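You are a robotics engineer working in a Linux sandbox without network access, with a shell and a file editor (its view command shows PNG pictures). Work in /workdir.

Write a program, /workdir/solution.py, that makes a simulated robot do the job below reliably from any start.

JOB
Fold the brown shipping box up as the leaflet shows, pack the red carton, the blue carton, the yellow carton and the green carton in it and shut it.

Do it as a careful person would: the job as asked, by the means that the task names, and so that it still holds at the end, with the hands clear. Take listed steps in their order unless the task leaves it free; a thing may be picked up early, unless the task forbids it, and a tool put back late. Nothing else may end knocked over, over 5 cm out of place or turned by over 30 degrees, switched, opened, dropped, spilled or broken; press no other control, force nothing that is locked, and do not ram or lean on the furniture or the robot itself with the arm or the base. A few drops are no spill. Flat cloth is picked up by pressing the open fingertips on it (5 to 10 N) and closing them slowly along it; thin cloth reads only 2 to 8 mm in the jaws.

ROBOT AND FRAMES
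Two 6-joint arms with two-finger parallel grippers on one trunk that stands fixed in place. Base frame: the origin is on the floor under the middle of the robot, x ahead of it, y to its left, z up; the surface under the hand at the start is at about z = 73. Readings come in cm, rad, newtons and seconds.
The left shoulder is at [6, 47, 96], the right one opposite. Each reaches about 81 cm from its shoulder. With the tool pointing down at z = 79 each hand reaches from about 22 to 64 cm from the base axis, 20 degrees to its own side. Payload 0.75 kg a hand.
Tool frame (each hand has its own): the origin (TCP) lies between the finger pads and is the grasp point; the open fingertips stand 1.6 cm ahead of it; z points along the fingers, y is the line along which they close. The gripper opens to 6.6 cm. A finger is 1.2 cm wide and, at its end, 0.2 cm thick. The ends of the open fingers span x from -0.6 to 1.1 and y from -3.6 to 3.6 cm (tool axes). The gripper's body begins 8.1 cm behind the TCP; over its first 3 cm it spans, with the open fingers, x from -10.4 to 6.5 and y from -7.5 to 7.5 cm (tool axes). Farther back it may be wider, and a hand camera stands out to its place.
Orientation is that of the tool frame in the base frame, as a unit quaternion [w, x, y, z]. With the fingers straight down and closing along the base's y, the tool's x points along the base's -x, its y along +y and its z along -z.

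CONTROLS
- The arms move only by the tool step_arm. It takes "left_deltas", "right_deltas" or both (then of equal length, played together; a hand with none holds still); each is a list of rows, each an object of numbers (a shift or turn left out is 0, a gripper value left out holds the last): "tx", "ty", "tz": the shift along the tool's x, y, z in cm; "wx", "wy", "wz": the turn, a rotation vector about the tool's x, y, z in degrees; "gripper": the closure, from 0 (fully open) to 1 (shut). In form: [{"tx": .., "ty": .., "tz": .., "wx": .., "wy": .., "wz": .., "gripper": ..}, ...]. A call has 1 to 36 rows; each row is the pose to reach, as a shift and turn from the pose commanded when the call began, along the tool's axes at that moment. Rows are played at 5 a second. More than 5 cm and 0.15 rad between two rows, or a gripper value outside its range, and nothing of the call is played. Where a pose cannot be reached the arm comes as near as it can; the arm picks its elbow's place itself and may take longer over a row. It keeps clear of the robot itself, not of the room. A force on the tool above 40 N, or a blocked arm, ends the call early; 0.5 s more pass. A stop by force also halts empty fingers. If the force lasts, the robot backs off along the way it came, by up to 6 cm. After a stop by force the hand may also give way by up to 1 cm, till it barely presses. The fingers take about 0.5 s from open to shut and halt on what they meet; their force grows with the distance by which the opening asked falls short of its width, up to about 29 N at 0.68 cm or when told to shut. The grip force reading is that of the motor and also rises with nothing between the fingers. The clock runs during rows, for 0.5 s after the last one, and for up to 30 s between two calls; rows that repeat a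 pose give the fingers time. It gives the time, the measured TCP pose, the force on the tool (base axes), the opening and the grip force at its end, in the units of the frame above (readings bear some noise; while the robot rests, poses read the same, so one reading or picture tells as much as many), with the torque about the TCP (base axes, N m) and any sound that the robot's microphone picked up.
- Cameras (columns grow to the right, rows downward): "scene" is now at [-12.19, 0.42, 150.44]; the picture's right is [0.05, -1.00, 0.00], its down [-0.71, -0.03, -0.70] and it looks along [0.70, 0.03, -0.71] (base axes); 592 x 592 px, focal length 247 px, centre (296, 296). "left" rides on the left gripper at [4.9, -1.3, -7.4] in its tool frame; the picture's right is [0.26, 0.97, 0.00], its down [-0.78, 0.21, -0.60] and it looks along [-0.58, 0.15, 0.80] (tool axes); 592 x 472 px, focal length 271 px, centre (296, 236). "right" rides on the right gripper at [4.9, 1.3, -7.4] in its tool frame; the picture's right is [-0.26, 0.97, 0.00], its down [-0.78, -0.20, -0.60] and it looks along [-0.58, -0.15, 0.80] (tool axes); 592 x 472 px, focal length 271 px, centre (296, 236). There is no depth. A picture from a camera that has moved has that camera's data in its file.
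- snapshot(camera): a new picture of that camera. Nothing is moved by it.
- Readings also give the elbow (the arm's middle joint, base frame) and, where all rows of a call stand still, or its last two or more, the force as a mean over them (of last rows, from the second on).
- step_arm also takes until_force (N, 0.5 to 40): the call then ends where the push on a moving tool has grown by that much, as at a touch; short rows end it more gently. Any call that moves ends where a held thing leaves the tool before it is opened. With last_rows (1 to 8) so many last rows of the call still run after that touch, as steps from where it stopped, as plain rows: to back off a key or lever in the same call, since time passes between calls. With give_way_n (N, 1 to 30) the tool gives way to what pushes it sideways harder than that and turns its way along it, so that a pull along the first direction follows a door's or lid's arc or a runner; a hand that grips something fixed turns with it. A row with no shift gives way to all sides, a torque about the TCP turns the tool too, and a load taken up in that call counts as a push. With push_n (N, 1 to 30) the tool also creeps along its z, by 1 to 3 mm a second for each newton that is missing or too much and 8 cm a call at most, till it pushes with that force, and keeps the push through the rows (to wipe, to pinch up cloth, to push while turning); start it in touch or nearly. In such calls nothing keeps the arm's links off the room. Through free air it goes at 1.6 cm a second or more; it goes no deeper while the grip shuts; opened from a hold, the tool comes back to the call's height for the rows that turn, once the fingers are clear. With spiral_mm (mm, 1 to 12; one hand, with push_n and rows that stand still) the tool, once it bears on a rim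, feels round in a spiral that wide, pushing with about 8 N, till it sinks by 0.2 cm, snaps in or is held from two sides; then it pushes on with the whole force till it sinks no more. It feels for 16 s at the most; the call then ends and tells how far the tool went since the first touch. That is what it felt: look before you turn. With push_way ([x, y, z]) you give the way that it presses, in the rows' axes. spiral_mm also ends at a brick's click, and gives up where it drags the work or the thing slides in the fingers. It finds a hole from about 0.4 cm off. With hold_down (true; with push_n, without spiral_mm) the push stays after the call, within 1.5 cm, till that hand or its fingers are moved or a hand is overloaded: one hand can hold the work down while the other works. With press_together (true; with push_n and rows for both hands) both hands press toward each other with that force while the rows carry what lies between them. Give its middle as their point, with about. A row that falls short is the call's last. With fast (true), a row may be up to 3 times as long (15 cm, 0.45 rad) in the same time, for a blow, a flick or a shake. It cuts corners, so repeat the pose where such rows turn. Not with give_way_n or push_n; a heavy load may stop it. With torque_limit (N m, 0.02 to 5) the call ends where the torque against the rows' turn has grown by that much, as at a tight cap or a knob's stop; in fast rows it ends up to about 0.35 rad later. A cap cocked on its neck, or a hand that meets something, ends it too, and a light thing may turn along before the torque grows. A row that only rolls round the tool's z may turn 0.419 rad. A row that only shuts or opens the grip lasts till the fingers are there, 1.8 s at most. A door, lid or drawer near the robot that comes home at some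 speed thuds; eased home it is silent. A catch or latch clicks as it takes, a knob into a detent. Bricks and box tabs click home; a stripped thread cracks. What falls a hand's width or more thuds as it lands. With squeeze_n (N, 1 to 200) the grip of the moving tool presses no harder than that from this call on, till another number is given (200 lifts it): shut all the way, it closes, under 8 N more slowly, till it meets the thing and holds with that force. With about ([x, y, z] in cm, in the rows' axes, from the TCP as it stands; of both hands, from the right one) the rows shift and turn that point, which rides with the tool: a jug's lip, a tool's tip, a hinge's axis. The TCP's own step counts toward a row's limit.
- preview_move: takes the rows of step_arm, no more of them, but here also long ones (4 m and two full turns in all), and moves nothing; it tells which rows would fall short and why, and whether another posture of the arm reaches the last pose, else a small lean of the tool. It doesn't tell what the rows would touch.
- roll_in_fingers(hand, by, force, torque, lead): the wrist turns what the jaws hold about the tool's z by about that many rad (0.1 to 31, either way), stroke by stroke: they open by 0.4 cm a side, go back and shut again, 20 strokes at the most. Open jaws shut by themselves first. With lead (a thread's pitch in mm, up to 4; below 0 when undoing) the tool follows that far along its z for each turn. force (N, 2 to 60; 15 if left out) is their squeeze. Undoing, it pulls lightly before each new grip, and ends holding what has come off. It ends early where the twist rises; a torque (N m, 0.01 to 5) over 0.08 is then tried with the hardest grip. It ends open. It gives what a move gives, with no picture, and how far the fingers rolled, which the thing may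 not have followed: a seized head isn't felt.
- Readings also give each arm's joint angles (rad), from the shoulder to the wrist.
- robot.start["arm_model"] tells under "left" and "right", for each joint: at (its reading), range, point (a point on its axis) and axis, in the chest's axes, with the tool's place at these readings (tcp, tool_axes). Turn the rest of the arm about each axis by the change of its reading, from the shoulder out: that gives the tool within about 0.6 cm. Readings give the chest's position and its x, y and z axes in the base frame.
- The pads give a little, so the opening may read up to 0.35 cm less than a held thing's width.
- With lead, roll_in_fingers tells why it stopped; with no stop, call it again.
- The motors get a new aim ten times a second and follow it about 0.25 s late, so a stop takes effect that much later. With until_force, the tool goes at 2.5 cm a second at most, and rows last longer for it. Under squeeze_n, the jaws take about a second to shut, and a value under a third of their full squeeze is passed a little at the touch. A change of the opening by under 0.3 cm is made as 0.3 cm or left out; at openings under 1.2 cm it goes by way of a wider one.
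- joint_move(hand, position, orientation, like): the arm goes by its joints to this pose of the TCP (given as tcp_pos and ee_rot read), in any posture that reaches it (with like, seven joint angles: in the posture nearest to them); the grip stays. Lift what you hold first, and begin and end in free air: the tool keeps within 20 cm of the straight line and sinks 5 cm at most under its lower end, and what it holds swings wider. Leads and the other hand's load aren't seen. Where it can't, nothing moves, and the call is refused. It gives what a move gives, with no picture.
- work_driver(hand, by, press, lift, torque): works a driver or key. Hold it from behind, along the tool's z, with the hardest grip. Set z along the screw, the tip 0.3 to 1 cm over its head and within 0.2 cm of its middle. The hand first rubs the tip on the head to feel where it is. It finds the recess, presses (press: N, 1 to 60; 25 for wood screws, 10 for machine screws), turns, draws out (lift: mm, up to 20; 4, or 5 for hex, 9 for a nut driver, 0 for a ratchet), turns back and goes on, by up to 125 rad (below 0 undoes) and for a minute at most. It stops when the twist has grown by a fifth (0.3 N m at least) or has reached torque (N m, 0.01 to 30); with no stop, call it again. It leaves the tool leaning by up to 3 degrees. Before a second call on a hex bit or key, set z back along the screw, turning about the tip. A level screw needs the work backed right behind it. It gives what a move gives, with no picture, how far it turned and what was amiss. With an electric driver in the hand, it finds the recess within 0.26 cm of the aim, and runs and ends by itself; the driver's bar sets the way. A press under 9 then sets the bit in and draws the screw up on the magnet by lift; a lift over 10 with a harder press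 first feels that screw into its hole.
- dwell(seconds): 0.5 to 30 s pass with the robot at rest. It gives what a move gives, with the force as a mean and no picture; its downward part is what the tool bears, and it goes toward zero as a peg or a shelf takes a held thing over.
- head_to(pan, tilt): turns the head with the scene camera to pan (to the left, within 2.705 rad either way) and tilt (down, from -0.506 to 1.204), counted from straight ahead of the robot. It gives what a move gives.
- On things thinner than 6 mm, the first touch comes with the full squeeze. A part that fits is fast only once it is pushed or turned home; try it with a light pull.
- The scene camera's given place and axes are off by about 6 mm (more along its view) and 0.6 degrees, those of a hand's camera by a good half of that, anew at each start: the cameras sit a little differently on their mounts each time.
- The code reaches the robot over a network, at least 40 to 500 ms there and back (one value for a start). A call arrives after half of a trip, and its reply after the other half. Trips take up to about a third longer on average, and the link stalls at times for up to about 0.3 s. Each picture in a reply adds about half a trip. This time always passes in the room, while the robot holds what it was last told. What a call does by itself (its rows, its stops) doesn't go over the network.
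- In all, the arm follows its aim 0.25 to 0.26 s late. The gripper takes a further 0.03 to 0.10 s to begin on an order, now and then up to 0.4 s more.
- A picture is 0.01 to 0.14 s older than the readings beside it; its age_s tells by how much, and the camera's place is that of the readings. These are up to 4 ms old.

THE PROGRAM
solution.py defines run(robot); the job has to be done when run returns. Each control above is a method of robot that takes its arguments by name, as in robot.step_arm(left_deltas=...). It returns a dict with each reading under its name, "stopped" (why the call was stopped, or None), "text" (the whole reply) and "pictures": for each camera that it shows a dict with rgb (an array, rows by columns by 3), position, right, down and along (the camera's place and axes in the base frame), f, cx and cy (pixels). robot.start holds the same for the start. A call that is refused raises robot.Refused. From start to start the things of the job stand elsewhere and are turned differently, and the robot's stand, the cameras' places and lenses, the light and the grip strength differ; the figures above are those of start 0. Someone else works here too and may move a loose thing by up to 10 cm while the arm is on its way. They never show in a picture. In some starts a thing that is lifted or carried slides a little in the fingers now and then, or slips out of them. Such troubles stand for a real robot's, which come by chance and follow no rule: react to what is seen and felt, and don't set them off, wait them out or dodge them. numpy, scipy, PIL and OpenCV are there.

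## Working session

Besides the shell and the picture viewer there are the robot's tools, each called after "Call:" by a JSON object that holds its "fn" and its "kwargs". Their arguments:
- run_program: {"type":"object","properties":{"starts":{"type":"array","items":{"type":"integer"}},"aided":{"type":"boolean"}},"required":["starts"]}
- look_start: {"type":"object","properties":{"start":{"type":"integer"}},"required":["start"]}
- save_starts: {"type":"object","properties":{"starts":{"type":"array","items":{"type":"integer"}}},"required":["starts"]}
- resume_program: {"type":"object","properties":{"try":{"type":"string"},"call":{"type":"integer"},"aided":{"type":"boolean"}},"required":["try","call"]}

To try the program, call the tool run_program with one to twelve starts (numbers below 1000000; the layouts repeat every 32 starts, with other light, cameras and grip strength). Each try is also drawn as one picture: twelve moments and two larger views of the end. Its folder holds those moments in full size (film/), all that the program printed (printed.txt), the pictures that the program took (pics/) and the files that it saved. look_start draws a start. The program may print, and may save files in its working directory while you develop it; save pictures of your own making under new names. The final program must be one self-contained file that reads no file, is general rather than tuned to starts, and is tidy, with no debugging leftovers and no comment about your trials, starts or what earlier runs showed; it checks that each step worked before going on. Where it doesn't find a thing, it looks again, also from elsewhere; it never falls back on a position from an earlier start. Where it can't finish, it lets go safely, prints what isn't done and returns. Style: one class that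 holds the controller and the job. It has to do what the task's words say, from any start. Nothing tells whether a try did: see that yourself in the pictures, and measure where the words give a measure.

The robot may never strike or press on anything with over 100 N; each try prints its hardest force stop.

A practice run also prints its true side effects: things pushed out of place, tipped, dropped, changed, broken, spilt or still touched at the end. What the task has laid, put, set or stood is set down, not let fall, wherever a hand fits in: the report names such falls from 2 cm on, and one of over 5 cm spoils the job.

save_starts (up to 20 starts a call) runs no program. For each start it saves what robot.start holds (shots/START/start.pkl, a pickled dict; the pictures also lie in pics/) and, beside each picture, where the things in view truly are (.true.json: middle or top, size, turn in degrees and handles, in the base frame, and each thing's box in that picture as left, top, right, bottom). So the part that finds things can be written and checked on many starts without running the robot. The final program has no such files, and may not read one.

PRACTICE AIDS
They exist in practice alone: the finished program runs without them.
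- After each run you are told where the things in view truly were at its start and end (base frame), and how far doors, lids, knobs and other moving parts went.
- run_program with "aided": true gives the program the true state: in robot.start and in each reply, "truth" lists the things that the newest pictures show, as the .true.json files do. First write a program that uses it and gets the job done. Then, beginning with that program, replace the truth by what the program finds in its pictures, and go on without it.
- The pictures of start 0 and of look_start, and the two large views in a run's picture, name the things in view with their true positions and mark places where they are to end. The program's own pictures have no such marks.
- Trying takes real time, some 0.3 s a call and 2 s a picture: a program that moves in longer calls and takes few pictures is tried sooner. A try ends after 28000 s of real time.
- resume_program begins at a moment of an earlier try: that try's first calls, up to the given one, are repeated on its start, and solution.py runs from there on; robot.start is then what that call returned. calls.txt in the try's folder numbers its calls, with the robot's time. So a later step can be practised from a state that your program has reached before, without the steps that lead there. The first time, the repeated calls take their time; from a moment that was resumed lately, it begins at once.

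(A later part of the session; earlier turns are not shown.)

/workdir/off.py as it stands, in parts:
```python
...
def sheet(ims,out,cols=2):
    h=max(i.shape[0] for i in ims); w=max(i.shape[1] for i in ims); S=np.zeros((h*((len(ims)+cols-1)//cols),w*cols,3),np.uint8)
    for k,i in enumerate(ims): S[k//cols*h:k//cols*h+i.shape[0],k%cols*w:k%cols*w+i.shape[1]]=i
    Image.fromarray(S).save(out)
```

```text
truly, at the start (base frame, cm): brown shipping box middle [35.3, -6.3, 73.1], turned 165.0 degrees; red carton middle [29.3, 27.3, 74.2], turned -119.0 degrees; brown shipping box inside top [35.2, -6.4, 73.3], turned 165.0 degrees; blue carton middle [51.9, 29.9, 74.2], turned -65.0 degrees; yellow carton middle [49.4, -41.3, 73.9], turned -169.0 degrees; green carton middle [58.9, -32.7, 74.1], turned 119.0 degrees; brown shipping box wall top middle [38.7, 6.6, 73.1], turned to -0.0 degrees (shut 90.0, open 0.0); brown shipping box inner wall middle [39.4, 9.2, 73.1], turned to 0.0 degrees (shut 90.0, open 0.0); brown shipping box front wall middle [38.0, 3.9, 73.1], turned to -0.0 degrees (shut 90.0, open 0.0); brown shipping box right front ear middle [26.4, 7.2, 73.1], turned to -0.0 degrees (shut 90.0, open 0.0); brown shipping box back wall middle [32.5, -16.5, 73.1], turned to -0.0 degrees (shut 90.0, open 0.0); brown shipping box lid middle [29.9, -26.2, 73.1], turned to 0.0 degrees (shut 90.0, open 0.0); brown shipping box left back ear middle [44.1, -19.6, 73.1], turned to 0.0 degrees (shut 90.0, open 0.0); brown shipping box left lid wing middle [40.5, -29.4, 73.1], turned to 0.0 degrees (shut 90.0, open 0.0); brown shipping box right side middle [23.6, -3.1, 73.1], turned to 0.0 degrees (shut 90.0, open 0.0); brown shipping box left front ear middle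 [49.7, 1.0, 73.1], turned to -0.0 degrees (shut 90.0, open 0.0)
truly, at the end (base frame, cm): brown shipping box middle [39.4, 15.1, 73.1], turned -178.0 degrees; brown shipping box inside top [39.4, 14.9, 73.3], turned -178.0 degrees; brown shipping box wall top middle [39.1, 22.9, 78.0], turned to 89.3 degrees (shut 90.0, open 0.0); brown shipping box front wall middle [39.1, 23.2, 75.6], turned to 89.4 degrees (shut 90.0, open 0.0); brown shipping box inner wall middle [39.1, 22.5, 75.6], turned to 89.9 degrees (shut 90.0, open 0.0); brown shipping box lid flap middle [39.1, 22.2, 75.3], turned to 88.1 degrees (shut 90.0, open 0.0); brown shipping box right side middle [29.7, 14.7, 75.6], turned to 89.4 degrees (shut 90.0, open 0.0); brown shipping box right lid wing middle [30.3, 14.5, 75.8], turned to 93.7 degrees (shut 90.0, open 0.0); brown shipping box lid middle [39.4, 14.6, 77.6], turned to 92.2 degrees (shut 90.0, open 0.0); brown shipping box left side middle [49.0, 15.4, 75.6], turned to 89.4 degrees (shut 90.0, open 0.0); brown shipping box back wall middle [39.6, 6.9, 75.6], turned to 90.3 degrees (shut 90.0, open 0.0)
truly, parts that move: brown shipping box wall top turns from 90 (shut) to 0 (open) degrees: -0 at the start, -0 to 97.6 on the way, 89.3 at the end; brown shipping box inner wall turns from 90 (shut) to 0 (open) degrees: 0 at the start, 0 to 109.2 on the way, 89.9 at the end; brown shipping box front wall turns from 90 (shut) to 0 (open) degrees: -0 at the start, -0.1 to 90.5 on the way, 89.4 at the end; brown shipping box right front ear turns from 90 (shut) to 0 (open) degrees: -0 at the start, -36 to 153.9 on the way, 89.6 at the end; brown shipping box back wall turns from 90 (shut) to 0 (open) degrees: -0 at the start, -1.1 to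 90.5 on the way, 90.3 at the end; brown shipping box lid turns from 90 (shut) to 0 (open) degrees: 0 at the start, -2 to 92.2 on the way, 92.2 at the end; brown shipping box left back ear turns from 90 (shut) to 0 (open) degrees: 0 at the start, -22.6 to 150.9 on the way, 89.8 at the end; brown shipping box left lid wing turns from 90 (shut) to 0 (open) degrees: 0 at the start, 0 to 167.3 on the way, 92.9 at the end
raising the near wall: stopped in row 8 (left hand): the force on the tool passed its limit at 40 N (the readings are from after the stop); the commanded pose is now the measured one
The box is folded, packed and shut.

start 92: the program ran to its end; ended at 3381 s after 1335 calls; force stops 0; side effects: none; picture: runs/088_start92/film.png
truly, at the start (base frame, cm): brown shipping box middle [34.1, 13.1, 73.1], turned 173.0 degrees; red carton middle [58.8, 28.0, 74.2], turned -98.0 degrees; brown shipping box inside top [34.1, 12.9, 73.3], turned 173.0 degrees; blue carton middle [39.1, 38.1, 74.2], turned 64.0 degrees; yellow carton middle [24.3, -29.4, 73.9], turned -106.0 degrees; green carton middle [53.9, -21.9, 74.1], turned -16.0 degrees; brown shipping box inner wall middle [36.0, 29.0, 73.1], turned to -0.0 degrees (shut 90.0, open 0.0); brown shipping box left front ear middle [47.4, 22.3, 73.1], turned to -0.0 degrees (shut 90.0, open 0.0); brown shipping box wall top middle [35.7, 26.3, 73.1], turned to -0.0 degrees (shut 90.0, open 0.0); brown shipping box lid middle [31.6, -7.4, 73.1], turned to 0.0 degrees (shut 90.0, open 0.0); brown shipping box front wall middle [35.4, 23.6, 73.1], turned to -0.0 degrees (shut 90.0, open 0.0); brown shipping box lid flap middle [30.5, -16.9, 73.1], turned to 0.0 degrees (shut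 90.0, open 0.0); brown shipping box left lid wing middle [42.5, -9.0, 73.1], turned to 0.0 degrees (shut 90.0, open 0.0); brown shipping box back wall middle [32.8, 2.6, 73.1], turned to -0.0 degrees (shut 90.0, open 0.0); brown shipping box left back ear middle [44.8, 1.2, 73.1], turned to 0.0 degrees (shut 90.0, open 0.0); brown shipping box left side middle [46.1, 11.6, 73.1], turned to 0.0 degrees (shut 90.0, open 0.0)
truly, at the end (base frame, cm): brown shipping box middle [37.8, 0.7, 73.1], turned -180.0 degrees; red carton middle [40.9, 3.5, 74.5], turned -180.0 degrees; brown shipping box inside top [37.8, 0.5, 73.3], turned -180.0 degrees; blue carton middle [34.9, 3.5, 74.5], turned -180.0 degrees; yellow carton middle [51.8, -54.7, 73.9], turned -113.0 degrees; green carton middle [32.1, -42.6, 74.1], turned -13.0 degrees; brown shipping box lid flap middle [38.0, -28.3, 75.7], turned to 66.1 degrees (shut 90.0, open 0.0); brown shipping box right lid wing middle [28.9, -20.3, 75.5], turned to 95.2 degrees (shut 90.0, open 0.0); brown shipping box lid middle [37.9, -19.9, 73.6], turned to -0.8 degrees (shut 90.0, open 0.0); brown shipping box left lid wing middle [47.0, -20.1, 75.5], turned to 93.9 degrees (shut 90.0, open 0.0); brown shipping box wall top middle [37.7, 8.5, 78.0], turned to 87.2 degrees (shut 90.0, open 0.0); brown shipping box right front ear middle [31.0, 8.5, 75.6], turned to 89.6 degrees (shut 90.0, open 0.0); brown shipping box front wall middle [37.7, 8.9, 75.6], turned to 89.4 degrees (shut 90.0, open 0.0); brown shipping box inner wall middle [37.7, 8.1, 75.6], turned to 92.0 degrees (shut 90.0, open 0.0); brown shipping box right back ear middle [30.9, -7.2, 75.6], turned to 89.4 degrees (shut 90.0, open 0.0); brown shipping box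 back wall middle [37.9, -9.9, 73.3], turned to 2.7 degrees (shut 90.0, open 0.0)
truly, parts that move: brown shipping box inner wall turns from 90 (shut) to 0 (open) degrees: -0 at the start, -0 to 109.9 on the way, 92 at the end; brown shipping box left front ear turns from 90 (shut) to 0 (open) degrees: -0 at the start, -26.6 to 153.3 on the way, 89.6 at the end; brown shipping box wall top turns from 90 (shut) to 0 (open) degrees: -0 at the start, -0 to 97.5 on the way, 87.2 at the end; brown shipping box lid turns from 90 (shut) to 0 (open) degrees: 0 at the start, -2 to 11.8 on the way, -0.8 at the end; brown shipping box front wall turns from 90 (shut) to 0 (open) degrees: -0 at the start, -0.1 to 90.4 on the way, 89.4 at the end; brown shipping box lid flap turns from 90 (shut) to 0 (open) degrees: 0 at the start, 0 to 75.3 on the way, 66.1 at the end; brown shipping box left lid wing turns from 90 (shut) to 0 (open) degrees: 0 at the start, 0 to 168 on the way, 93.9 at the end; brown shipping box back wall turns from 90 (shut) to 0 (open) degrees: -0 at the start, -0.9 to 32.6 on the way, 2.7 at the end
rolling the front wall: the box is not where it was
packing the yellow carton: the yellow carton is not seen
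packing the yellow carton: the yellow carton is not seen
packing the cartons: packing the yellow carton did not succeed
packing the cartons: the yellow carton is not seen
packing the cartons: packing the cartons did not succeed
packing the yellow carton: the yellow carton is not seen
packing the yellow carton: the yellow carton is not seen
packing the cartons: packing the yellow carton did not succeed
packing the yellow carton: the yellow carton is not seen
packing the yellow carton: the yellow carton is not seen
packing the cartons: packing the yellow carton did not succeed
packing the cartons: packing the cartons did not succeed
Stopped, as packing the cartons did not succeed. Not done: packing the cartons, shutting the lid.

start 94: the program ran to its end; ended at 1523 s after 670 calls; force stops 0; side effects: none; picture: runs/088_start94/film.png
truly, at the start (base frame, cm): brown shipping box middle [39.4, 4.6, 73.1], turned -165.0 degrees; red carton middle [71.9, 24.1, 74.2], turned 126.0 degrees; brown shipping box inside top [39.4, 4.4, 73.3], turned -165.0 degrees; blue carton middle [51.6, 38.0, 74.2], turned -44.0 degrees; yellow carton middle [36.8, -33.4, 73.9], turned -125.0 degrees; green carton middle [47.6, -47.6, 74.1], turned -50.0 degrees; brown shipping box wall top middle [35.9, 17.4, 73.1], turned to -0.0 degrees (shut 90.0, open 0.0); brown shipping box inner wall middle [35.1, 20.0, 73.1], turned to 0.0 degrees (shut 90.0, open 0.0); brown shipping box front wall middle [36.6, 14.8, 73.1], turned to -0.0 degrees (shut 90.0, open 0.0); brown shipping box right lid wing middle [34.3, -18.5, 73.1], turned to 0.0 degrees (shut 90.0, open 0.0); brown shipping box lid middle [44.8, -15.3, 73.1], turned to 0.0 degrees (shut 90.0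, open 0.0); brown shipping box left front ear middle [48.2, 18.1, 73.1], turned to -0.0 degrees (shut 90.0, open 0.0); brown shipping box lid flap middle [47.4, -24.6, 73.1], turned to 0.0 degrees (shut 90.0, open 0.0); brown shipping box right back ear middle [30.5, -8.8, 73.1], turned to 0.0 degrees (shut 90.0, open 0.0); brown shipping box right front ear middle [24.9, 11.7, 73.1], turned to -0.0 degrees (shut 90.0, open 0.0); brown shipping box back wall middle [42.2, -5.6, 73.1], turned to -0.0 degrees (shut 90.0, open 0.0)
truly, at the end (base frame, cm): brown shipping box middle [39.9, 15.0, 73.1], turned -178.0 degrees; brown shipping box inside top [39.9, 14.8, 73.3], turned -178.0 degrees; brown shipping box wall top middle [39.6, 22.9, 78.0], turned to 89.3 degrees (shut 90.0, open 0.0); brown shipping box front wall middle [39.6, 23.2, 75.6], turned to 89.4 degrees (shut 90.0, open 0.0); brown shipping box inner wall middle [39.6, 22.5, 75.6], turned to 89.9 degrees (shut 90.0, open 0.0); brown shipping box lid flap middle [39.6, 22.0, 75.5], turned to 85.5 degrees (shut 90.0, open 0.0); brown shipping box right side middle [30.3, 14.6, 75.6], turned to 89.6 degrees (shut 90.0, open 0.0); brown shipping box right lid wing middle [30.9, 14.2, 75.9], turned to 94.4 degrees (shut 90.0, open 0.0); brown shipping box lid middle [39.9, 14.3, 77.7], turned to 94.2 degrees (shut 90.0, open 0.0); brown shipping box left side middle [49.6, 15.4, 75.6], turned to 89.6 degrees (shut 90.0, open 0.0); brown shipping box back wall middle [40.2, 6.8, 75.6], turned to 87.5 degrees (shut 90.0, open 0.0)
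truly, parts that move: brown shipping box wall top turns from 90 (shut) to 0 (open) degrees: -0 at the start, -0 to 97.3 on the way, 89.3 at the end; brown shipping box inner wall turns from 90 (shut) to 0 (open) degrees: 0 at the start, 0 to 109.9 on the way, 89.9 at the end; brown shipping box front wall turns from 90 (shut) to 0 (open) degrees: -0 at the start, -0.1 to 90.4 on the way, 89.4 at the end; brown shipping box right lid wing turns from 90 (shut) to 0 (open) degrees: 0 at the start, 0 to 171.1 on the way, 94.4 at the end; brown shipping box lid turns from 90 (shut) to 0 (open) degrees: 0 at the start, -0.4 to 94.2 on the way, 94.2 at the end; brown shipping box left front ear turns from 90 (shut) to 0 (open) degrees: -0 at the start, -27.1 to 153.2 on the way, 89.6 at the end; brown shipping box lid flap turns from 90 (shut) to 0 (open) degrees: 0 at the start, 0 to 98 on the way, 85.5 at the end; brown shipping box right back ear turns from 90 (shut) to 0 (open) degrees: 0 at the start, -35.3 to 154.1 on the way, 89.4 at the end
The box is folded, packed and shut.

start 95: the program ran to its end; ended at 1533 s after 625 calls; force stops 0; side effects: none; picture: runs/088_start95/film.png
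truly, at the start (base frame, cm): brown shipping box middle [47.7, -3.4, 73.1], turned -167.0 degrees; red carton middle [37.5, 39.2, 74.2], turned -97.0 degrees; brown shipping box inside top [47.7, -3.6, 73.3], turned -167.0 degrees; blue carton middle [54.6, 28.0, 74.2], turned -16.0 degrees; yellow carton middle [35.9, -30.8, 73.9], turned -21.0 degrees; green carton middle [69.0, -36.5, 74.1], turned -100.0 degrees; brown shipping box right lid wing middle [41.6, -26.3, 73.1], turned to 0.0 degrees (shut 90.0, open 0.0); brown shipping box right back ear middle [38.3, -16.4, 73.1], turned to 0.0 degrees (shut 90.0, open 0.0); brown shipping box lid middle [52.3, -23.5, 73.1], turned to 0.0 degrees (shut 90.0, open 0.0); brown shipping box back wall middle [50.0, -13.7, 73.1], turned to -0.0 degrees (shut 90.0, open 0.0); brown shipping box right side middle [35.9, -6.1, 73.1], turned to 0.0 degrees (shut 90.0, open 0.0); brown shipping box right front ear middle [33.5, 4.4, 73.1], turned to -0.0 degrees (shut 90.0, open 0.0); brown shipping box lid flap middle [54.4, -32.9, 73.1], turned to 0.0 degrees (shut 90.0, open 0.0); brown shipping box inner wall middle [44.1, 12.2, 73.1], turned to 0.0 degrees (shut 90.0, open 0.0); brown shipping box wall top middle [44.7, 9.6, 73.1], turned to -0.0 degrees (shut 90.0, open 0.0); brown shipping box front wall middle [45.3, 6.9, 73.1], turned to -0.0 degrees (shut 90.0, open 0.0)
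truly, at the end (base frame, cm): brown shipping box middle [40.0, 15.3, 73.1], turned -177.0 degrees; brown shipping box inside top [40.0, 15.2, 73.3], turned -177.0 degrees; brown shipping box wall top middle [39.6, 23.2, 78.0], turned to 88.8 degrees (shut 90.0, open 0.0); brown shipping box front wall middle [39.6, 23.5, 75.6], turned to 89.4 degrees (shut 90.0, open 0.0); brown shipping box inner wall middle [39.6, 22.8, 75.6], turned to 90.3 degrees (shut 90.0, open 0.0); brown shipping box lid flap middle [39.6, 22.4, 75.3], turned to 87.2 degrees (shut 90.0, open 0.0); brown shipping box right side middle [30.3, 14.9, 75.6], turned to 89.5 degrees (shut 90.0, open 0.0); brown shipping box right lid wing middle [31.0, 14.6, 75.8], turned to 95.8 degrees (shut 90.0, open 0.0); brown shipping box lid middle [40.0, 14.8, 77.6], turned to 92.9 degrees (shut 90.0, open 0.0); brown shipping box right back ear middle [33.4, 7.2, 75.6], turned to 90.0 degrees (shut 90.0, open 0.0); brown shipping box left side middle [49.6, 15.8, 75.6], turned to 89.5 degrees (shut 90.0, open 0.0); brown shipping box back wall middle [40.3, 7.2, 75.6], turned to 89.6 degrees (shut 90.0, open 0.0)
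truly, parts that move: brown shipping box right lid wing turns from 90 (shut) to 0 (open) degrees: 0 at the start, 0 to 170.1 on the way, 95.8 at the end; brown shipping box right back ear turns from 90 (shut) to 0 (open) degrees: 0 at the start, -33 to 154.3 on the way, 90 at the end; brown shipping box lid turns from 90 (shut) to 0 (open) degrees: 0 at the start, -1.8 to 92.9 on the way, 92.9 at the end; brown shipping box back wall turns from 90 (shut) to 0 (open) degrees: -0 at the start, -0.8 to 90.5 on the way, 89.6 at the end; brown shipping box right side turns from 90 (shut) to 0 (open) degrees: 0 at the start, 0 to 149.4 on the way, 89.5 at the end; brown shipping box right front ear turns from 90 (shut) to 0 (open) degrees: -0 at the start, -32.6 to 154.4 on the way, 89.6 at the end; brown shipping box lid flap turns from 90 (shut) to 0 (open) degrees: 0 at the start, 0 to 108.1 on the way, 87.2 at the end; brown shipping box inner wall turns from 90 (shut) to 0 (open) degrees: 0 at the start, 0 to 109.6 on the way, 90.3 at the end
The box is folded, packed and shut.

start 77: the program ran to its end; ended at 64 s after 23 calls; force stops 0; side effects: none; picture: runs/088_start77/film.png
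truly, at the start (base frame, cm): brown shipping box middle [40.1, -0.6, 73.1], turned 149.0 degrees; red carton middle [36.8, 33.7, 74.2], turned -141.0 degrees; brown shipping box inside top [40.0, -0.7, 73.3], turned 149.0 degrees; blue carton middle [45.5, 38.3, 74.2], turned 155.0 degrees; yellow carton middle [61.2, -25.0, 73.9], turned -129.0 degrees; green carton middle [48.0, -41.1, 74.1], turned 155.0 degrees; brown shipping box left back ear middle [45.0, -15.8, 73.1], turned to 0.0 degrees (shut 90.0, open 0.0); brown shipping box back wall middle [34.7, -9.7, 73.1], turned to -0.0 degrees (shut 90.0, open 0.0); brown shipping box left lid wing middle [38.8, -24.2, 73.1], turned to 0.0 degrees (shut 90.0, open 0.0); brown shipping box lid middle [29.5, -18.3, 73.1], turned to -0.0 degrees (shut 90.0, open 0.0); brown shipping box left side middle [50.5, -6.8, 73.1], turned to 0.0 degrees (shut 90.0, open 0.0); brown shipping box right front ear middle [35.3, 14.8, 73.1], turned to -0.0 degrees (shut 90.0, open 0.0); brown shipping box right back ear middle [24.4, -3.4, 73.1], turned to 0.0 degrees (shut 90.0, open 0.0); brown shipping box lid flap middle [24.6, -26.5, 73.1], turned to 0.0 degrees (shut 90.0, open 0.0); brown shipping box inner wall middle [48.3, 13.2, 73.1], turned to -0.0 degrees (shut 90.0, open 0.0); brown shipping box right lid wing middle [19.9, -12.9, 73.1], turned to 0.0 degrees (shut 90.0, open 0.0)
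truly, at the end (base frame, cm): brown shipping box middle [40.1, -0.6, 73.1], turned 149.0 degrees; red carton middle [36.8, 33.7, 74.2], turned -141.0 degrees; brown shipping box inside top [40.0, -0.7, 73.3], turned 149.0 degrees; blue carton middle [45.5, 38.3, 74.2], turned 155.0 degrees; yellow carton middle [61.2, -25.0, 73.9], turned -129.0 degrees; green carton middle [48.0, -41.1, 74.1], turned 155.0 degrees; brown shipping box lid flap middle [24.6, -26.5, 73.1], turned to 0.0 degrees (shut 90.0, open 0.0); brown shipping box left lid wing middle [38.8, -24.2, 73.1], turned to 0.0 degrees (shut 90.0, open 0.0); brown shipping box lid middle [29.5, -18.3, 73.1], turned to -0.0 degrees (shut 90.0, open 0.0); brown shipping box right front ear middle [35.3, 14.8, 73.1], turned to -0.0 degrees (shut 90.0, open 0.0); brown shipping box right lid wing middle [19.9, -12.9, 73.1], turned to 0.0 degrees (shut 90.0, open 0.0); brown shipping box left back ear middle [45.0, -15.8, 73.1], turned to 0.0 degrees (shut 90.0, open 0.0); brown shipping box back wall middle [34.7, -9.7, 73.1], turned to -0.0 degrees (shut 90.0, open 0.0); brown shipping box inner wall middle [48.3, 13.2, 73.1], turned to -0.0 degrees (shut 90.0, open 0.0); brown shipping box right side middle [29.8, 5.6, 73.1], turned to 0.0 degrees (shut 90.0, open 0.0); brown shipping box wall top middle [47.0, 10.8, 73.1], turned to -0.0 degrees (shut 90.0, open 0.0)
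truly, parts that move: brown shipping box left back ear turns from 90 (shut) to 0 (open) degrees: 0 at the start, 0 to 0 on the way, 0 at the end; brown shipping box back wall turns from 90 (shut) to 0 (open) degrees: -0 at the start, -0 to -0 on the way, -0 at the end; brown shipping box left lid wing turns from 90 (shut) to 0 (open) degrees: 0 at the start, 0 to 0 on the way, 0 at the end; brown shipping box lid turns from 90 (shut) to 0 (open) degrees: -0 at the start, -0 to -0 on the way, -0 at the end; brown shipping box left side turns from 90 (shut) to 0 (open) degrees: 0 at the start, 0 to 0 on the way, 0 at the end; brown shipping box right front ear turns from 90 (shut) to 0 (open) degrees: -0 at the start, -0 to -0 on the way, -0 at the end; brown shipping box right back ear turns from 90 (shut) to 0 (open) degrees: 0 at the start, 0 to 0 on the way, 0 at the end; brown shipping box lid flap turns from 90 (shut) to 0 (open) degrees: 0 at the start, 0 to 0 on the way, 0 at the end
Stopped, as the right hand has no room. Not done: making room, raising the side walls, folding the ears in, rolling the front wall, folding the wings and the flap, packing the cartons, shutting the lid.

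start 70: the program ran to its end; ended at 1510 s after 643 calls; force stops 0; side effects: none; picture: runs/088_start70/film.png
truly, at the start (base frame, cm): brown shipping box middle [44.1, 11.1, 73.1], turned 141.0 degrees; red carton middle [46.6, 38.6, 74.2], turned -163.0 degrees; brown shipping box inside top [44.0, 11.0, 73.3], turned 141.0 degrees; blue carton middle [38.0, 48.9, 74.2], turned -125.0 degrees; yellow carton middle [39.7, -25.2, 73.9], turned 135.0 degrees; green carton middle [56.2, -22.9, 74.1], turned -99.0 degrees; brown shipping box lid middle [31.2, -4.9, 73.1], turned to 0.0 degrees (shut 90.0, open 0.0); brown shipping box left lid wing middle [39.6, -12.1, 73.1], turned to 0.0 degrees (shut 90.0, open 0.0); brown shipping box lid flap middle [25.1, -12.4, 73.1], turned to 0.0 degrees (shut 90.0, open 0.0); brown shipping box back wall middle [37.5, 2.9, 73.1], turned to -0.0 degrees (shut 90.0, open 0.0); brown shipping box left back ear middle [46.9, -4.6, 73.1], turned to 0.0 degrees (shut 90.0, open 0.0); brown shipping box right front ear middle [41.5, 27.1, 73.1], turned to -0.0 degrees (shut 90.0, open 0.0); brown shipping box right lid wing middle [22.4, 1.8, 73.1], turned to 0.0 degrees (shut 90.0, open 0.0); brown shipping box inner wall middle [54.2, 23.6, 73.1], turned to 0.0 degrees (shut 90.0, open 0.0); brown shipping box wall top middle [52.5, 21.5, 73.1], turned to -0.0 degrees (shut 90.0, open 0.0); brown shipping box right back ear middle [28.2, 10.5, 73.1], turned to 0.0 degrees (shut 90.0, open 0.0)
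truly, at the end (base frame, cm): brown shipping box middle [39.2, 15.0, 73.1], turned -178.0 degrees; brown shipping box inside top [39.3, 14.8, 73.3], turned -178.0 degrees; brown shipping box wall top middle [38.9, 22.9, 78.0], turned to 89.0 degrees (shut 90.0, open 0.0); brown shipping box front wall middle [38.9, 23.2, 75.6], turned to 89.4 degrees (shut 90.0, open 0.0); brown shipping box inner wall middle [38.9, 22.5, 75.6], turned to 90.1 degrees (shut 90.0, open 0.0); brown shipping box lid flap middle [39.0, 22.0, 75.5], turned to 85.6 degrees (shut 90.0, open 0.0); brown shipping box right side middle [29.6, 14.6, 75.6], turned to 89.6 degrees (shut 90.0, open 0.0); brown shipping box right lid wing middle [30.2, 14.2, 75.9], turned to 95.1 degrees (shut 90.0, open 0.0); brown shipping box lid middle [39.3, 14.3, 77.7], turned to 94.1 degrees (shut 90.0, open 0.0); brown shipping box left side middle [48.9, 15.4, 75.6], turned to 89.6 degrees (shut 90.0, open 0.0); brown shipping box back wall middle [39.6, 6.7, 75.6], turned to 87.5 degrees (shut 90.0, open 0.0)
truly, parts that move: brown shipping box lid turns from 90 (shut) to 0 (open) degrees: 0 at the start, -0.4 to 94.1 on the way, 94.1 at the end; brown shipping box left lid wing turns from 90 (shut) to 0 (open) degrees: 0 at the start, 0 to 171.7 on the way, 95.4 at the end; brown shipping box lid flap turns from 90 (shut) to 0 (open) degrees: 0 at the start, 0 to 98.2 on the way, 85.6 at the end; brown shipping box back wall turns from 90 (shut) to 0 (open) degrees: -0 at the start, -0.9 to 90.5 on the way, 87.5 at the end; brown shipping box left back ear turns from 90 (shut) to 0 (open) degrees: 0 at the start, -31.5 to 153.6 on the way, 89.4 at the end; brown shipping box right front ear turns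 from 90 (shut) to 0 (open) degrees: -0 at the start, -28.6 to 153.5 on the way, 89.6 at the end; brown shipping box right lid wing turns from 90 (shut) to 0 (open) degrees: 0 at the start, -0.4 to 170 on the way, 95.1 at the end; brown shipping box inner wall turns from 90 (shut) to 0 (open) degrees: 0 at the start, 0 to 109.4 on the way, 90.1 at the end
The box is folded, packed and shut.
```

```bash
cd /workdir
ls runs/088_start77 runs/088_start77/pics; cat runs/088_start77/calls.txt | cut -c1-200; ls runs/088_start92/pics | wc -l; grep -n "def find_blank" -A 36 final.py
```

```text
runs/088_start77:
calls.txt
film
film.png
pics
printed.txt
solution.py

runs/088_start77/pics:
000_left.json
000_left.png
000_right.json
000_right.png
000_scene.json
000_scene.png
006_scene.json
006_scene.png
009_left.json
009_left.png
012_left.json
012_left.png
015_left.json
015_left.png
018_left.json
018_left.png
021_left.json
021_left.png
024_left.json
024_left.png
028_right.json
028_right.png
031_right.json
031_right.png
1 1.0 s joint_move
2 4.1 s step_arm
3 5.1 s joint_move
4 8.1 s step_arm
5 8.3 s snapshot
6 13.5 s step_arm
7 13.6 s snapshot
8 21.2 s step_arm
9 21.3 s snapshot
10 29.0 s step_arm
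11 29.1 s snapshot
12 34.9 s step_arm
13 35.0 s snapshot
14 41.1 s step_arm
15 41.2 s snapshot
16 48.0 s step_arm
17 48.1 s snapshot
18 51.2 s step_arm
19 55.3 s step_arm
20 55.4 s snapshot
21 60.7 s step_arm
22 60.8 s snapshot
23 63.9 s step_arm
848
884:    def find_blank(self, shot):
885-        """Finds the flat blank anywhere on the table, with its lid to either side."""
886-        found = []
887-        for self.mirror in (1, -1):
888-            self.state[PLACE] = 42, 0, 180
889-            found.append((*self.search(shot, self.state, 28, range(-88, 89, 4)), self.mirror))
890-        _, self.state, self.mirror = max(found, key=lambda result: result[0])
891-        self.fore, self.rear = HANDS[::self.mirror]
892-        fit = self.match_box(shot, self.state.copy())
893-        if self.is_sound(fit):
894-            self.accept(fit)
895-        return self.is_sound(fit)
896-
897-    def look_round(self, hand):
898-        """Feeds the filter with views of the flat blank from several postures, and tells how many were of use."""
899-        own, used = self.own_side(hand), 0
900-        middle = 7 * Y + 8 * own
901-        for target, eye, toward in ((0 * X, 36 * Z, X), (0 * X, 4 * own + 34 * Z, -X),
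902-                                    (6 * own, 6 * own + 27 * Z, -own), (-4 * X, 5 * X + 16 * own + 27 * Z, own),
903-                                    (4 * X, -10 * X + 9 * own + 28 * Z, X), (0 * X, 10 * X + 28 * Z, -X + own)):
904-            self.take_view(hand, middle + target, middle + eye, (toward,))
905-            shot = self.snap(hand)
906-            self.match_fingers(shot)
907-            fit = self.match_box(shot, self.search(shot, self.state, 8, range(-9, 10, 3))[1])
908-            if self.is_sound(fit):
909-                self.accept(fit)
910-                used += 1
911-        self.park(hand)
912-        return used
913-
914-    def calibrate(self):
915-        """Learns the errors of both arms and all cameras from the flat blank, and again if it was moved meanwhile."""
916-        for hand in HANDS:
917-            self.park(hand)
918-        for _ in range(3):
919-            self.state, self.spread = np.zeros(len(FIRST_DOUBT)), np.diag(FIRST_DOUBT ** 2)
920-            for hand in HANDS:
```

View /workdir/runs/088_start92/film.png

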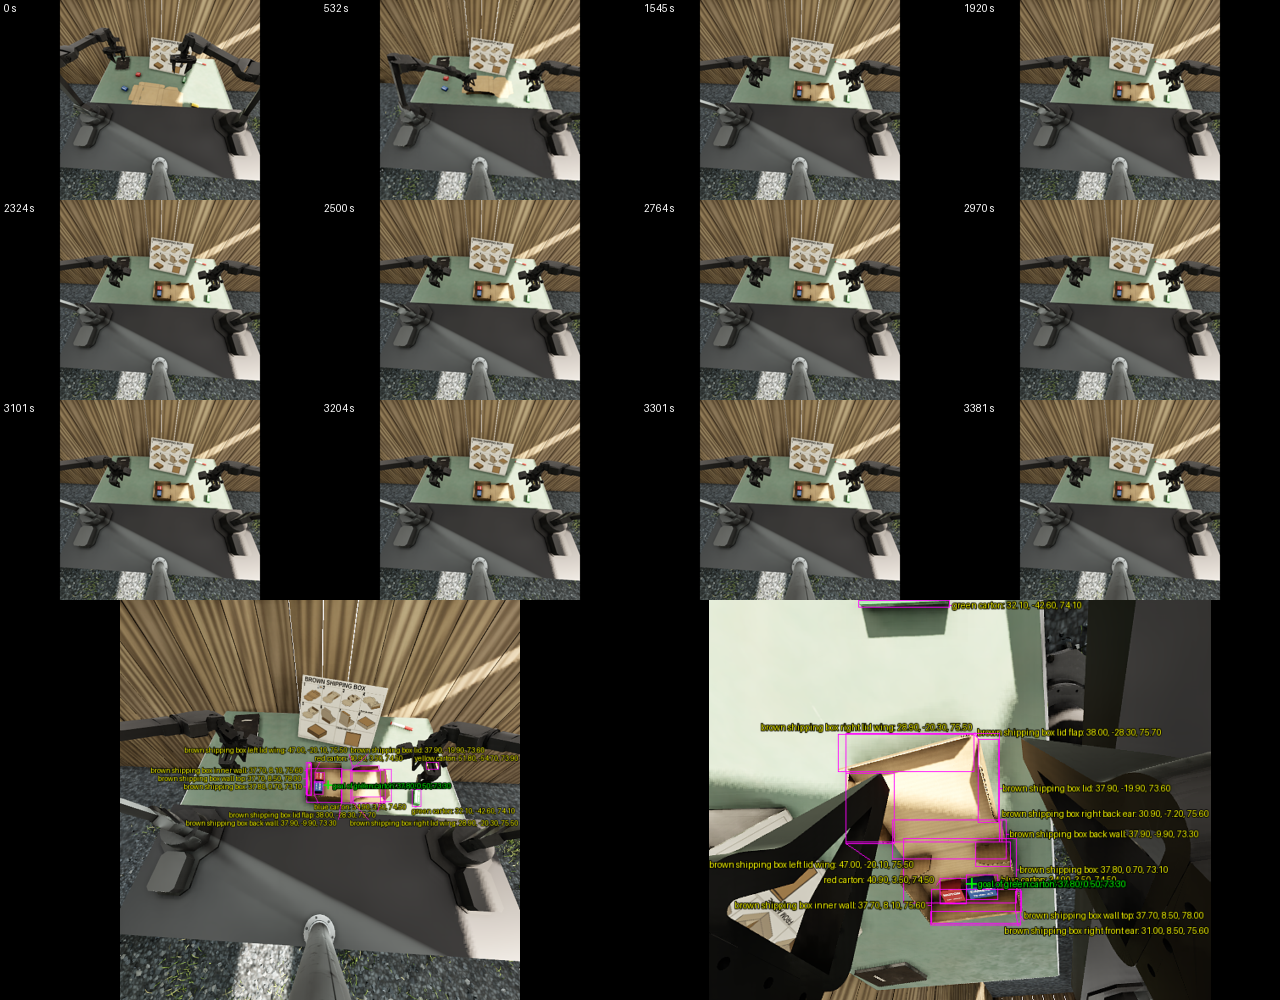

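```bash
cd /workdir; cat off.py; ls runs/088_start92/pics | grep png | tr '\n' ' ' | cut -c1-4000; echo; cat a22.py; cat dry2.py
```

```text
import pickle,json,glob,sys,copy,os,numpy as np,cv2
from PIL import Image
from final import *
import wrap
np.set_printoptions(precision=2,suppress=True,linewidth=200)
class Run:
    def __init__(s,run):
        D=pickle.load(open(f'/workdir/runs/{run}/marks.pkl','rb')); s.M,s.O=D['marks'],D['out']
        files=[f for f in sorted(glob.glob(f'/workdir/runs/{run}/pics/*.png'),key=lambda f:int(os.path.basename(f).split('_')[0])) if not os.path.basename(f).startswith('000')]
        ns=[n for n in sorted(s.O) if s.O[n]['name']=='snapshot']
        s.files=dict(zip(ns[::-1],files[::-1]))
    def ctrl(s,n):
        d=wrap.Dev.__new__(wrap.Dev); d.__dict__.update(copy.deepcopy(s.M[n])); d.file=sys.stdout; d.depth=0; d.out={}; d.marks={}; return d
    def pic(s,n):
        f=s.files[n]; p=json.load(open(f[:-3]+'json')); p['rgb']=np.array(Image.open(f).convert('RGB')); return s.O[n]['args']['camera'],p
    def shot(s,n):
        d=s.ctrl(n-1); d.truth.update(s.O[n]['truth']); cam,p=s.pic(n); sh=d.develop(cam,p); sh.raw=p['rgb']; return d,sh
def overlay(d,sh,state=None,scale=2,card=False):
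    state=d.state if state is None else state
    im=np.repeat(((sh.card[...,None]+1.3)*98).astype(np.uint8),3,2) if card else sh.raw
    im=cv2.resize(im,None,fx=scale,fy=scale,interpolation=cv2.INTER_CUBIC); v=d.view(sh,state)
    for p in v.project(d.box_outline(sh,v,state)[0]): cv2.circle(im,tuple(((p+.5)*scale*4).astype(int)),4,(255,0,0),-1,cv2.LINE_AA,2)
    return im
def sheet(ims,out,cols=2):
    h=max(i.shape[0] for i in ims); w=max(i.shape[1] for i in ims); S=np.zeros((h*((len(ims)+cols-1)//cols),w*cols,3),np.uint8)
    for k,i in enumerate(ims): S[k//cols*h:k//cols*h+i.shape[0],k%cols*w:k%cols*w+i.shape[1]]=i
    Image.fromarray(S).save(out)
000_left.png 000_right.png 000_scene.png 006_scene.png 008_left.png 011_left.png 014_left.png 017_left.png 019_left.png 022_left.png 026_right.png 029_right.png 032_right.png 035_right.png 037_right.png 040_right.png 043_scene.png 044_scene.png 045_scene.png 047_right.png 050_right.png 061_right.png 064_scene.png 066_left.png 070_right.png 074_left.png 078_right.png 082_left.png 086_right.png 088_scene.png 090_left.png 092_left.png 1001_right.png 1004_left.png 1007_right.png 1010_left.png 1013_right.png 1015_scene.png 1017_right.png 1019_right.png 1021_scene.png 1023_left.png 1026_right.png 1029_left.png 1032_right.png 1035_left.png 1038_right.png 103_left.png 1040_scene.png 1042_right.png 1044_scene.png 1046_left.png 1049_right.png 1052_left.png 1055_right.png 1058_left.png 105_scene.png 1061_right.png 1064_left.png 1067_right.png 1070_left.png 1073_right.png 1075_scene.png 1077_left.png 1079_scene.png 107_right.png 1081_right.png 1083_scene.png 1085_left.png 1088_right.png 1091_left.png 1094_right.png 1097_left.png 109_right.png 1100_right.png 1103_left.png 1106_right.png 1109_left.png 1112_right.png 1114_scene.png 1116_left.png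 1118_scene.png 1120_right.png 1122_scene.png 1124_left.png 1127_right.png 1130_left.png 1133_right.png 1136_left.png 1139_right.png 1141_scene.png 1143_left.png 1146_left.png 1148_scene.png 1150_left.png 1153_right.png 1156_left.png 1159_right.png 1162_left.png 1165_right.png 1167_scene.png 1169_right.png 1171_scene.png 1173_left.png 1176_right.png 1179_left.png 1182_right.png 1185_left.png 1188_right.png 1190_scene.png 1192_right.png 1194_scene.png 1196_left.png 1199_right.png 1202_left.png 1205_right.png 1208_left.png 120_right.png 1211_right.png 1214_left.png 1217_right.png 1220_left.png 1223_right.png 1225_scene.png 1227_left.png 1229_scene.png 1231_right.png 1233_scene.png 1235_left.png 1238_right.png 1241_left.png 1244_right.png 1247_left.png 124_left.png 1250_right.png 1252_scene.png 1254_right.png 1256_right.png 1258_scene.png 1260_left.png 1263_right.png 1266_left.png 1269_right.png 1272_left.png 1275_right.png 1277_scene.png 1279_right.png 1281_scene.png 1283_left.png 1286_right.png 1289_left.png 128_right.png 1292_right.png 1295_left.png 1298_right.png 1300_scene.png 1302_right.png 1304_scene.png 1306_left.png 1309_right.png 1312_left.png 1315_right.png 1318_left.png 1321_right.png 1323_scene.png 1325_right.png 1327_scene.png 1329_left.png 1332_right.png 1335_left.png 1338_right.png 1341_left.png 1344_right.png 1347_left.png 1350_right.png 1353_left.png 1356_right.png 1358_scene.png 1360_left.png 1362_scene.png 1364_left.png 1367_left.png 1369_scene.png 1371_left.png 1374_right.png 1377_left.png 1380_right.png 1383_left.png 1386_right.png 1388_scene.png 138_scene.png 1390_left.png 140_left.png 144_left.png 148_right.png 158_scene.png 160_left.png 163_right.png 166_left.png 186_left.png 189_left.png 193_left.png 196_right.png 206_scene.png 208_left.png 210_left.png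 220_left.png 222_left.png 224_left.png 235_left.png 237_left.png 246_left.png 248_left.png 257_left.png 260_right.png 269_left.png 272_right.png 276_left.png 286_left.png 288_left.png 290_left.png 301_left.png 303_left.png 305_left.png 316_left.png 318_left.png 320_left.png 331_left.png 334_right.png 343_left.png 345_left.png 354_left.png 358_right.png 362_left.png 370_left.png 374_left.png 382_left.png 390_right.png 398_left.png 401_left.png 405_right.png 414_right.png 417_right.png 426_right.png 433_right.png 441_left.png 444_right.png 449_left.png 456_scene.png 458_left.png 461_right.png 466_left.png 479_left.png 482_right.png 486_left.png 505_left.png 508_left.png 511_left.png 517_right.png 519_right.png 529_right.png 532_right.png 535_right.png 541_right.png 544_right.png 547_right.png 555_right.png 558_right.png 560_right.png 567_right.png 569_right.png 572_right.png 582_right.png 584_right.png 586_right.png 595_right.png 601_left.png 611_left.png 614_left.png 616_scene.png 618_left.png 621_right.png 624_left.png 627_right.

from off import *
from multiprocessing import Pool
DS=pickle.load(open('cartons.pkl','rb'))
def get(k):
    tag,dd,cam,f,T=DS[k]; d=BoxPacker.__new__(BoxPacker); d.__dict__.update(dd)
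    p=json.load(open(f[:-3]+'json')); p['rgb']=np.array(Image.open(f).convert('RGB')); sh=d.develop(cam,p); sh.raw=p['rgb']; return tag,d,sh,T
def one(k):
    tag,d,sh,T=get(k); out=[]
    for n in CARTONS:
        ov,p=d.spot_carton(sh,n); t=T.get(n); e=np.full(3,np.nan); vis=False
        if t and p is not None: e=p-[*t['centre'][:2],t['yaw']]; per=90 if n=='red' else 180; e[2]=(e[2]+per/2)%per-per/2
        if t and 'box' not in t and tag[0]!='s' and t['centre'][2]<75:
            L_,W_,H_=CARTONS[n]; px=d.view(sh,d.state).project(prism(whole([(L_/2,-W_/2),(L_/2,W_/2)]),H_)@about(Z,t['yaw']).T+t['centre']-H_/2*Z)
            t['box']=[*px.min(0).astype(int),*px.max(0).astype(int)+1]
        if t and 'box' in t:
            l,tp,r,b=t['box']; vis=min(l,tp)>1 and r<590 and b<sh.raw.shape[0]-2 and ((np.ptp(sh.rgb[tp:b,l:r],axis=2)<9)&(sh.rgb[tp:b,l:r].max(2)<75)).mean()<.06
        out.append((k,tag,sh.name,n,ov,e,vis,t,p))
    return out
if __name__=='__main__':
    cv2.setNumThreads(1)
    rows=sum(Pool(2).map(one,range(len(DS)),20),[]); pickle.dump(rows,open('spots.pkl','wb'))
    for cam in ('scene','hand'):
        for n in CARTONS:
            r=[x for x in rows if (x[2]=='scene')==(cam=='scene') and x[3]==n and x[6]]; ov=np.array([x[4] for x in r]); e=np.array([x[5] for x in r if x[4]>.72 and x[1][0]!='s']+[np.zeros(3)])
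            print(cam,n,len(r),'miss',(ov<.72).sum(),'ov',np.percentile(ov,[5,20,50]),'err',np.percentile(np.hypot(e[:,0],e[:,1]),[50,95,100]),'yaw',np.percentile(abs(e[:,2]),[50,95,100]))
    print('false',[(x[1],x[2],x[3],round(x[4],2),x[8].round(0)[:2].tolist()) for x in rows if x[4]>.6 and not np.hypot(*x[5][:2])<(7 if x[1][0]=='s' else 2.5)])
    ims=[]
    for k,tag,cam,n,ov,e,vis,t,p in rows:
        if vis and ov<(.72 if cam=='scene' else .8):
            l,tp,r,b=t['box']; raw=np.array(Image.open(DS[k][3]).convert('RGB')); m=max(r-l,b-tp)//2+6; cx,cy=(l+r)//2,(tp+b)//2
            im=cv2.resize(np.pad(raw,((160,160),(160,160),(0,0)))[cy-m+160:cy+m+160,cx-m+160:cx+m+160],(130,130),interpolation=cv2.INTER_CUBIC)
            cv2.putText(im,f'{tag}{cam[0]} {n[0]} {ov:.2f}',(1,11),0,.4,(255,0,255),1); ims.append(im)
    print(len(ims)); sheet(ims[:96],'v.png',12)
import pickle,json,sys,time,numpy as np,traceback
from final import *
import final
np.set_printoptions(precision=2,suppress=True,linewidth=190)
class Fake:
    class Refused(Exception): pass
    def __init__(s,n):
        s.start=pickle.load(open(f'/workdir/shots/{n}/start.pkl','rb')); s.r=dict(s.start); s.n=0; s.rows=0
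        s.truth={t['name']:t for t in json.load(open(f'/workdir/shots/{n}/pics/000_scene.true.json'))['things']}
    def step_arm(s,**k):
        s.n+=1; d=s.d; L=set()
        for h in HANDS:
            rows=k.get(h+'_deltas')
            if not rows: continue
            L.add(len(rows)); assert len(rows)<=36
            p0,R0=d.sent[h]; lp,lR=p0,R0
            for r in rows:
                p=p0+R0@[r['tx'],r['ty'],r['tz']]; R=R0@turn(np.radians([r['wx'],r['wy'],r['wz']]))
                if max(np.linalg.norm(p-lp)/5,np.linalg.norm(spin(lR,R))/.15)>(3 if k.get('fast') else 1): print('ROW TOO LONG',np.linalg.norm(p-lp),np.linalg.norm(spin(lR,R)),[f.name for f in traceback.extract_stack()[-7:]])
                lp,lR=p,R
            q=np.zeros(7); q[JOINTS]=d.aim[h]; s.r=dict(s.r); s.r[h+'_joint angles']=q
            s.r[h+'_gripper_width']=max(s.held,JAW*(1-r['gripper']))
        assert len(L)==1,L
        s.rows+=L.pop(); s.r['stopped']=None; s.r['text']='heard: click'; s.r['left_finger_force']=s.r['right_finger_force']=9
        return s.r
    held=0
    def dwell(s,seconds): return s.r
    def joint_move(s,**k): return s.r
class Dry(BoxPacker):
    log=None; cartonly=False; thresh=.1
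    def __init__(s,n,seed,amp=1):
        r=Fake(n); r.d=s; BoxPacker.__init__(s,r); s.rng=np.random.default_rng(seed); s.log=[]
        s.state[:12]=s.rng.uniform(-1,1,12)*np.radians([1.5,1,1.2,5,3,5]*2)*amp
        s.tc={k:np.array([*r.truth[k+' carton']['centre'][:2],r.truth[k+' carton']['yaw']]) for k in CARTONS}
    def snap(s,name): s.robot.n+=1; return SimpleNamespace(name=name)
    def develop(s,*a): return None
    def match_fingers(s,sh): pass
    def match_box(s,sh,st): return SimpleNamespace(state=st,spread=s.spread,support=100,conflict=0)
    def search(s,sh,st,*a): return 1,st.copy()
    def scan(s,sh,st,n): return st
    def is_sound(s,f): return True
    def find_blank(s,sh):
        b=s.robot.truth['brown shipping box']; yaw=b['yaw']%360; s.mirror=1 if 90<yaw<270 else -1
        s.state[PLACE]=b['centre'][0],s.mirror*b['centre'][1],yaw if s.mirror>0 else (180-yaw)%360
        s.fore,s.rear=HANDS[::s.mirror]; return True
    def expect(s,name,a,d=6):
        if name.endswith('wall') and a>80: a=87
        if name=='lid' and a>80: a=91
        BoxPacker.expect(s,name,a,d)
    def note_cartons(s,sh,names,least=0):
        if len(names)==1 and getattr(s,'looks',1)%2==0: s.cartons[s.now]=np.array(s.goal)
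        for k in names:
            if k not in s.cartons: s.cartons[k]=s.tc[k]
        return set(names)
    def sample(s,im,px,*a): return -np.ones(len(px))
    def view(s,*a): return SimpleNamespace(project=lambda p:p[:,:2])
    def roll_front(s):
        s.robot.held=.9
        try: return BoxPacker.roll_front(s)
        finally: s.robot.held=0
    def move_carton(s,name,*a,**k):
        s.robot.held=CARTONS[name][1]-.1
        try: s.now=name; return BoxPacker.move_carton(s,name,*a,**k)
        finally: s.robot.held=0
    def snap(s,name): s.robot.n+=1; return SimpleNamespace(name=name,card=None)
    def choose(s,hand,way,options,enough=.2,neighbour=None):
        who='>'.join(f.name for f in traceback.extract_stack()[-5:-1] if f.name not in('approach','step','until','<lambda>'))
        try: o=BoxPacker.choose(s,hand,way,options,enough,neighbour)
        except RuntimeError:
            print('  NO ROOM',who,hand,[round(s.room(hand,way(o),neighbour),2) for o in options][:12]); raise
        if 'move_carton' in who:
            s.goal=s.to_base(way(o)[-1]).tip[:2].tolist()+[o[1]]; s.looks=getattr(s,'looks',0)+1
            if s.looks%2==0 and s.cartonly: print('    ',s.now,s.cartons[s.now],'->',np.array(s.goal),o[0],round(s.room(hand,way(o)),2),options.index(o))
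        r=s.room(hand,way(o),neighbour); s.log.append((who,r))
        if r<s.thresh: print('  ',who,hand,o if not isinstance(o,Pose) else '',round(r,2))
        return o
if __name__=='__main__':
    for n in map(int,sys.argv[2:]):
        d=Dry(n,n); d.thresh=float(sys.argv[1]); t=time.time()
        if d.thresh<0:
            d.cartonly=True; d.find_blank(None); d.let_go(*HANDS)
            try:
                d.make_room(); d.state[PLACE]=PACK_SPOT
                for k in CREASES: d.expect(k,0 if k in('back','lid') else 88)
                d.pack()
            except RuntimeError as e: print('FAIL',e)
        else: d.work()
        pass; print(n,'calls',d.robot.n,'rows',d.robot.rows,f'{time.time()-t:.0f}s',d.state[:12]*57.3)
```

```bash
cd /workdir; cat > a29.py <<'EOF'
from off import *
P='runs/088_start92/pics/'
ims=[]
for f in ['045_scene','047_right','050_right','061_right','1017_right','1019_right','1026_right','1032_right','1038_right']:
    im=np.array(Image.open(P+f+'.png').convert('RGB'))[:472] if 'scene' not in f else np.array(Image.open(P+f+'.png').convert('RGB'))[60:532]
    im=im.copy(); cv2.putText(im,f,(5,20),0,.7,(255,0,255),2); ims.append(im)
sheet(ims,'v.png',3)
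EOF
python3 a29.py; cat runs/088_start92/pics/1017_right.json
```

```text
{"position": [40.08, -43.78, 108.84], "right": [0.2795, 0.9568, -0.08], "down": [0.9249, -0.246, 0.2899], "along": [0.2577, -0.155, -0.9537], "f": 270.8, "cx": 296.0, "cy": 236.0, "age_s": 0.108}
```

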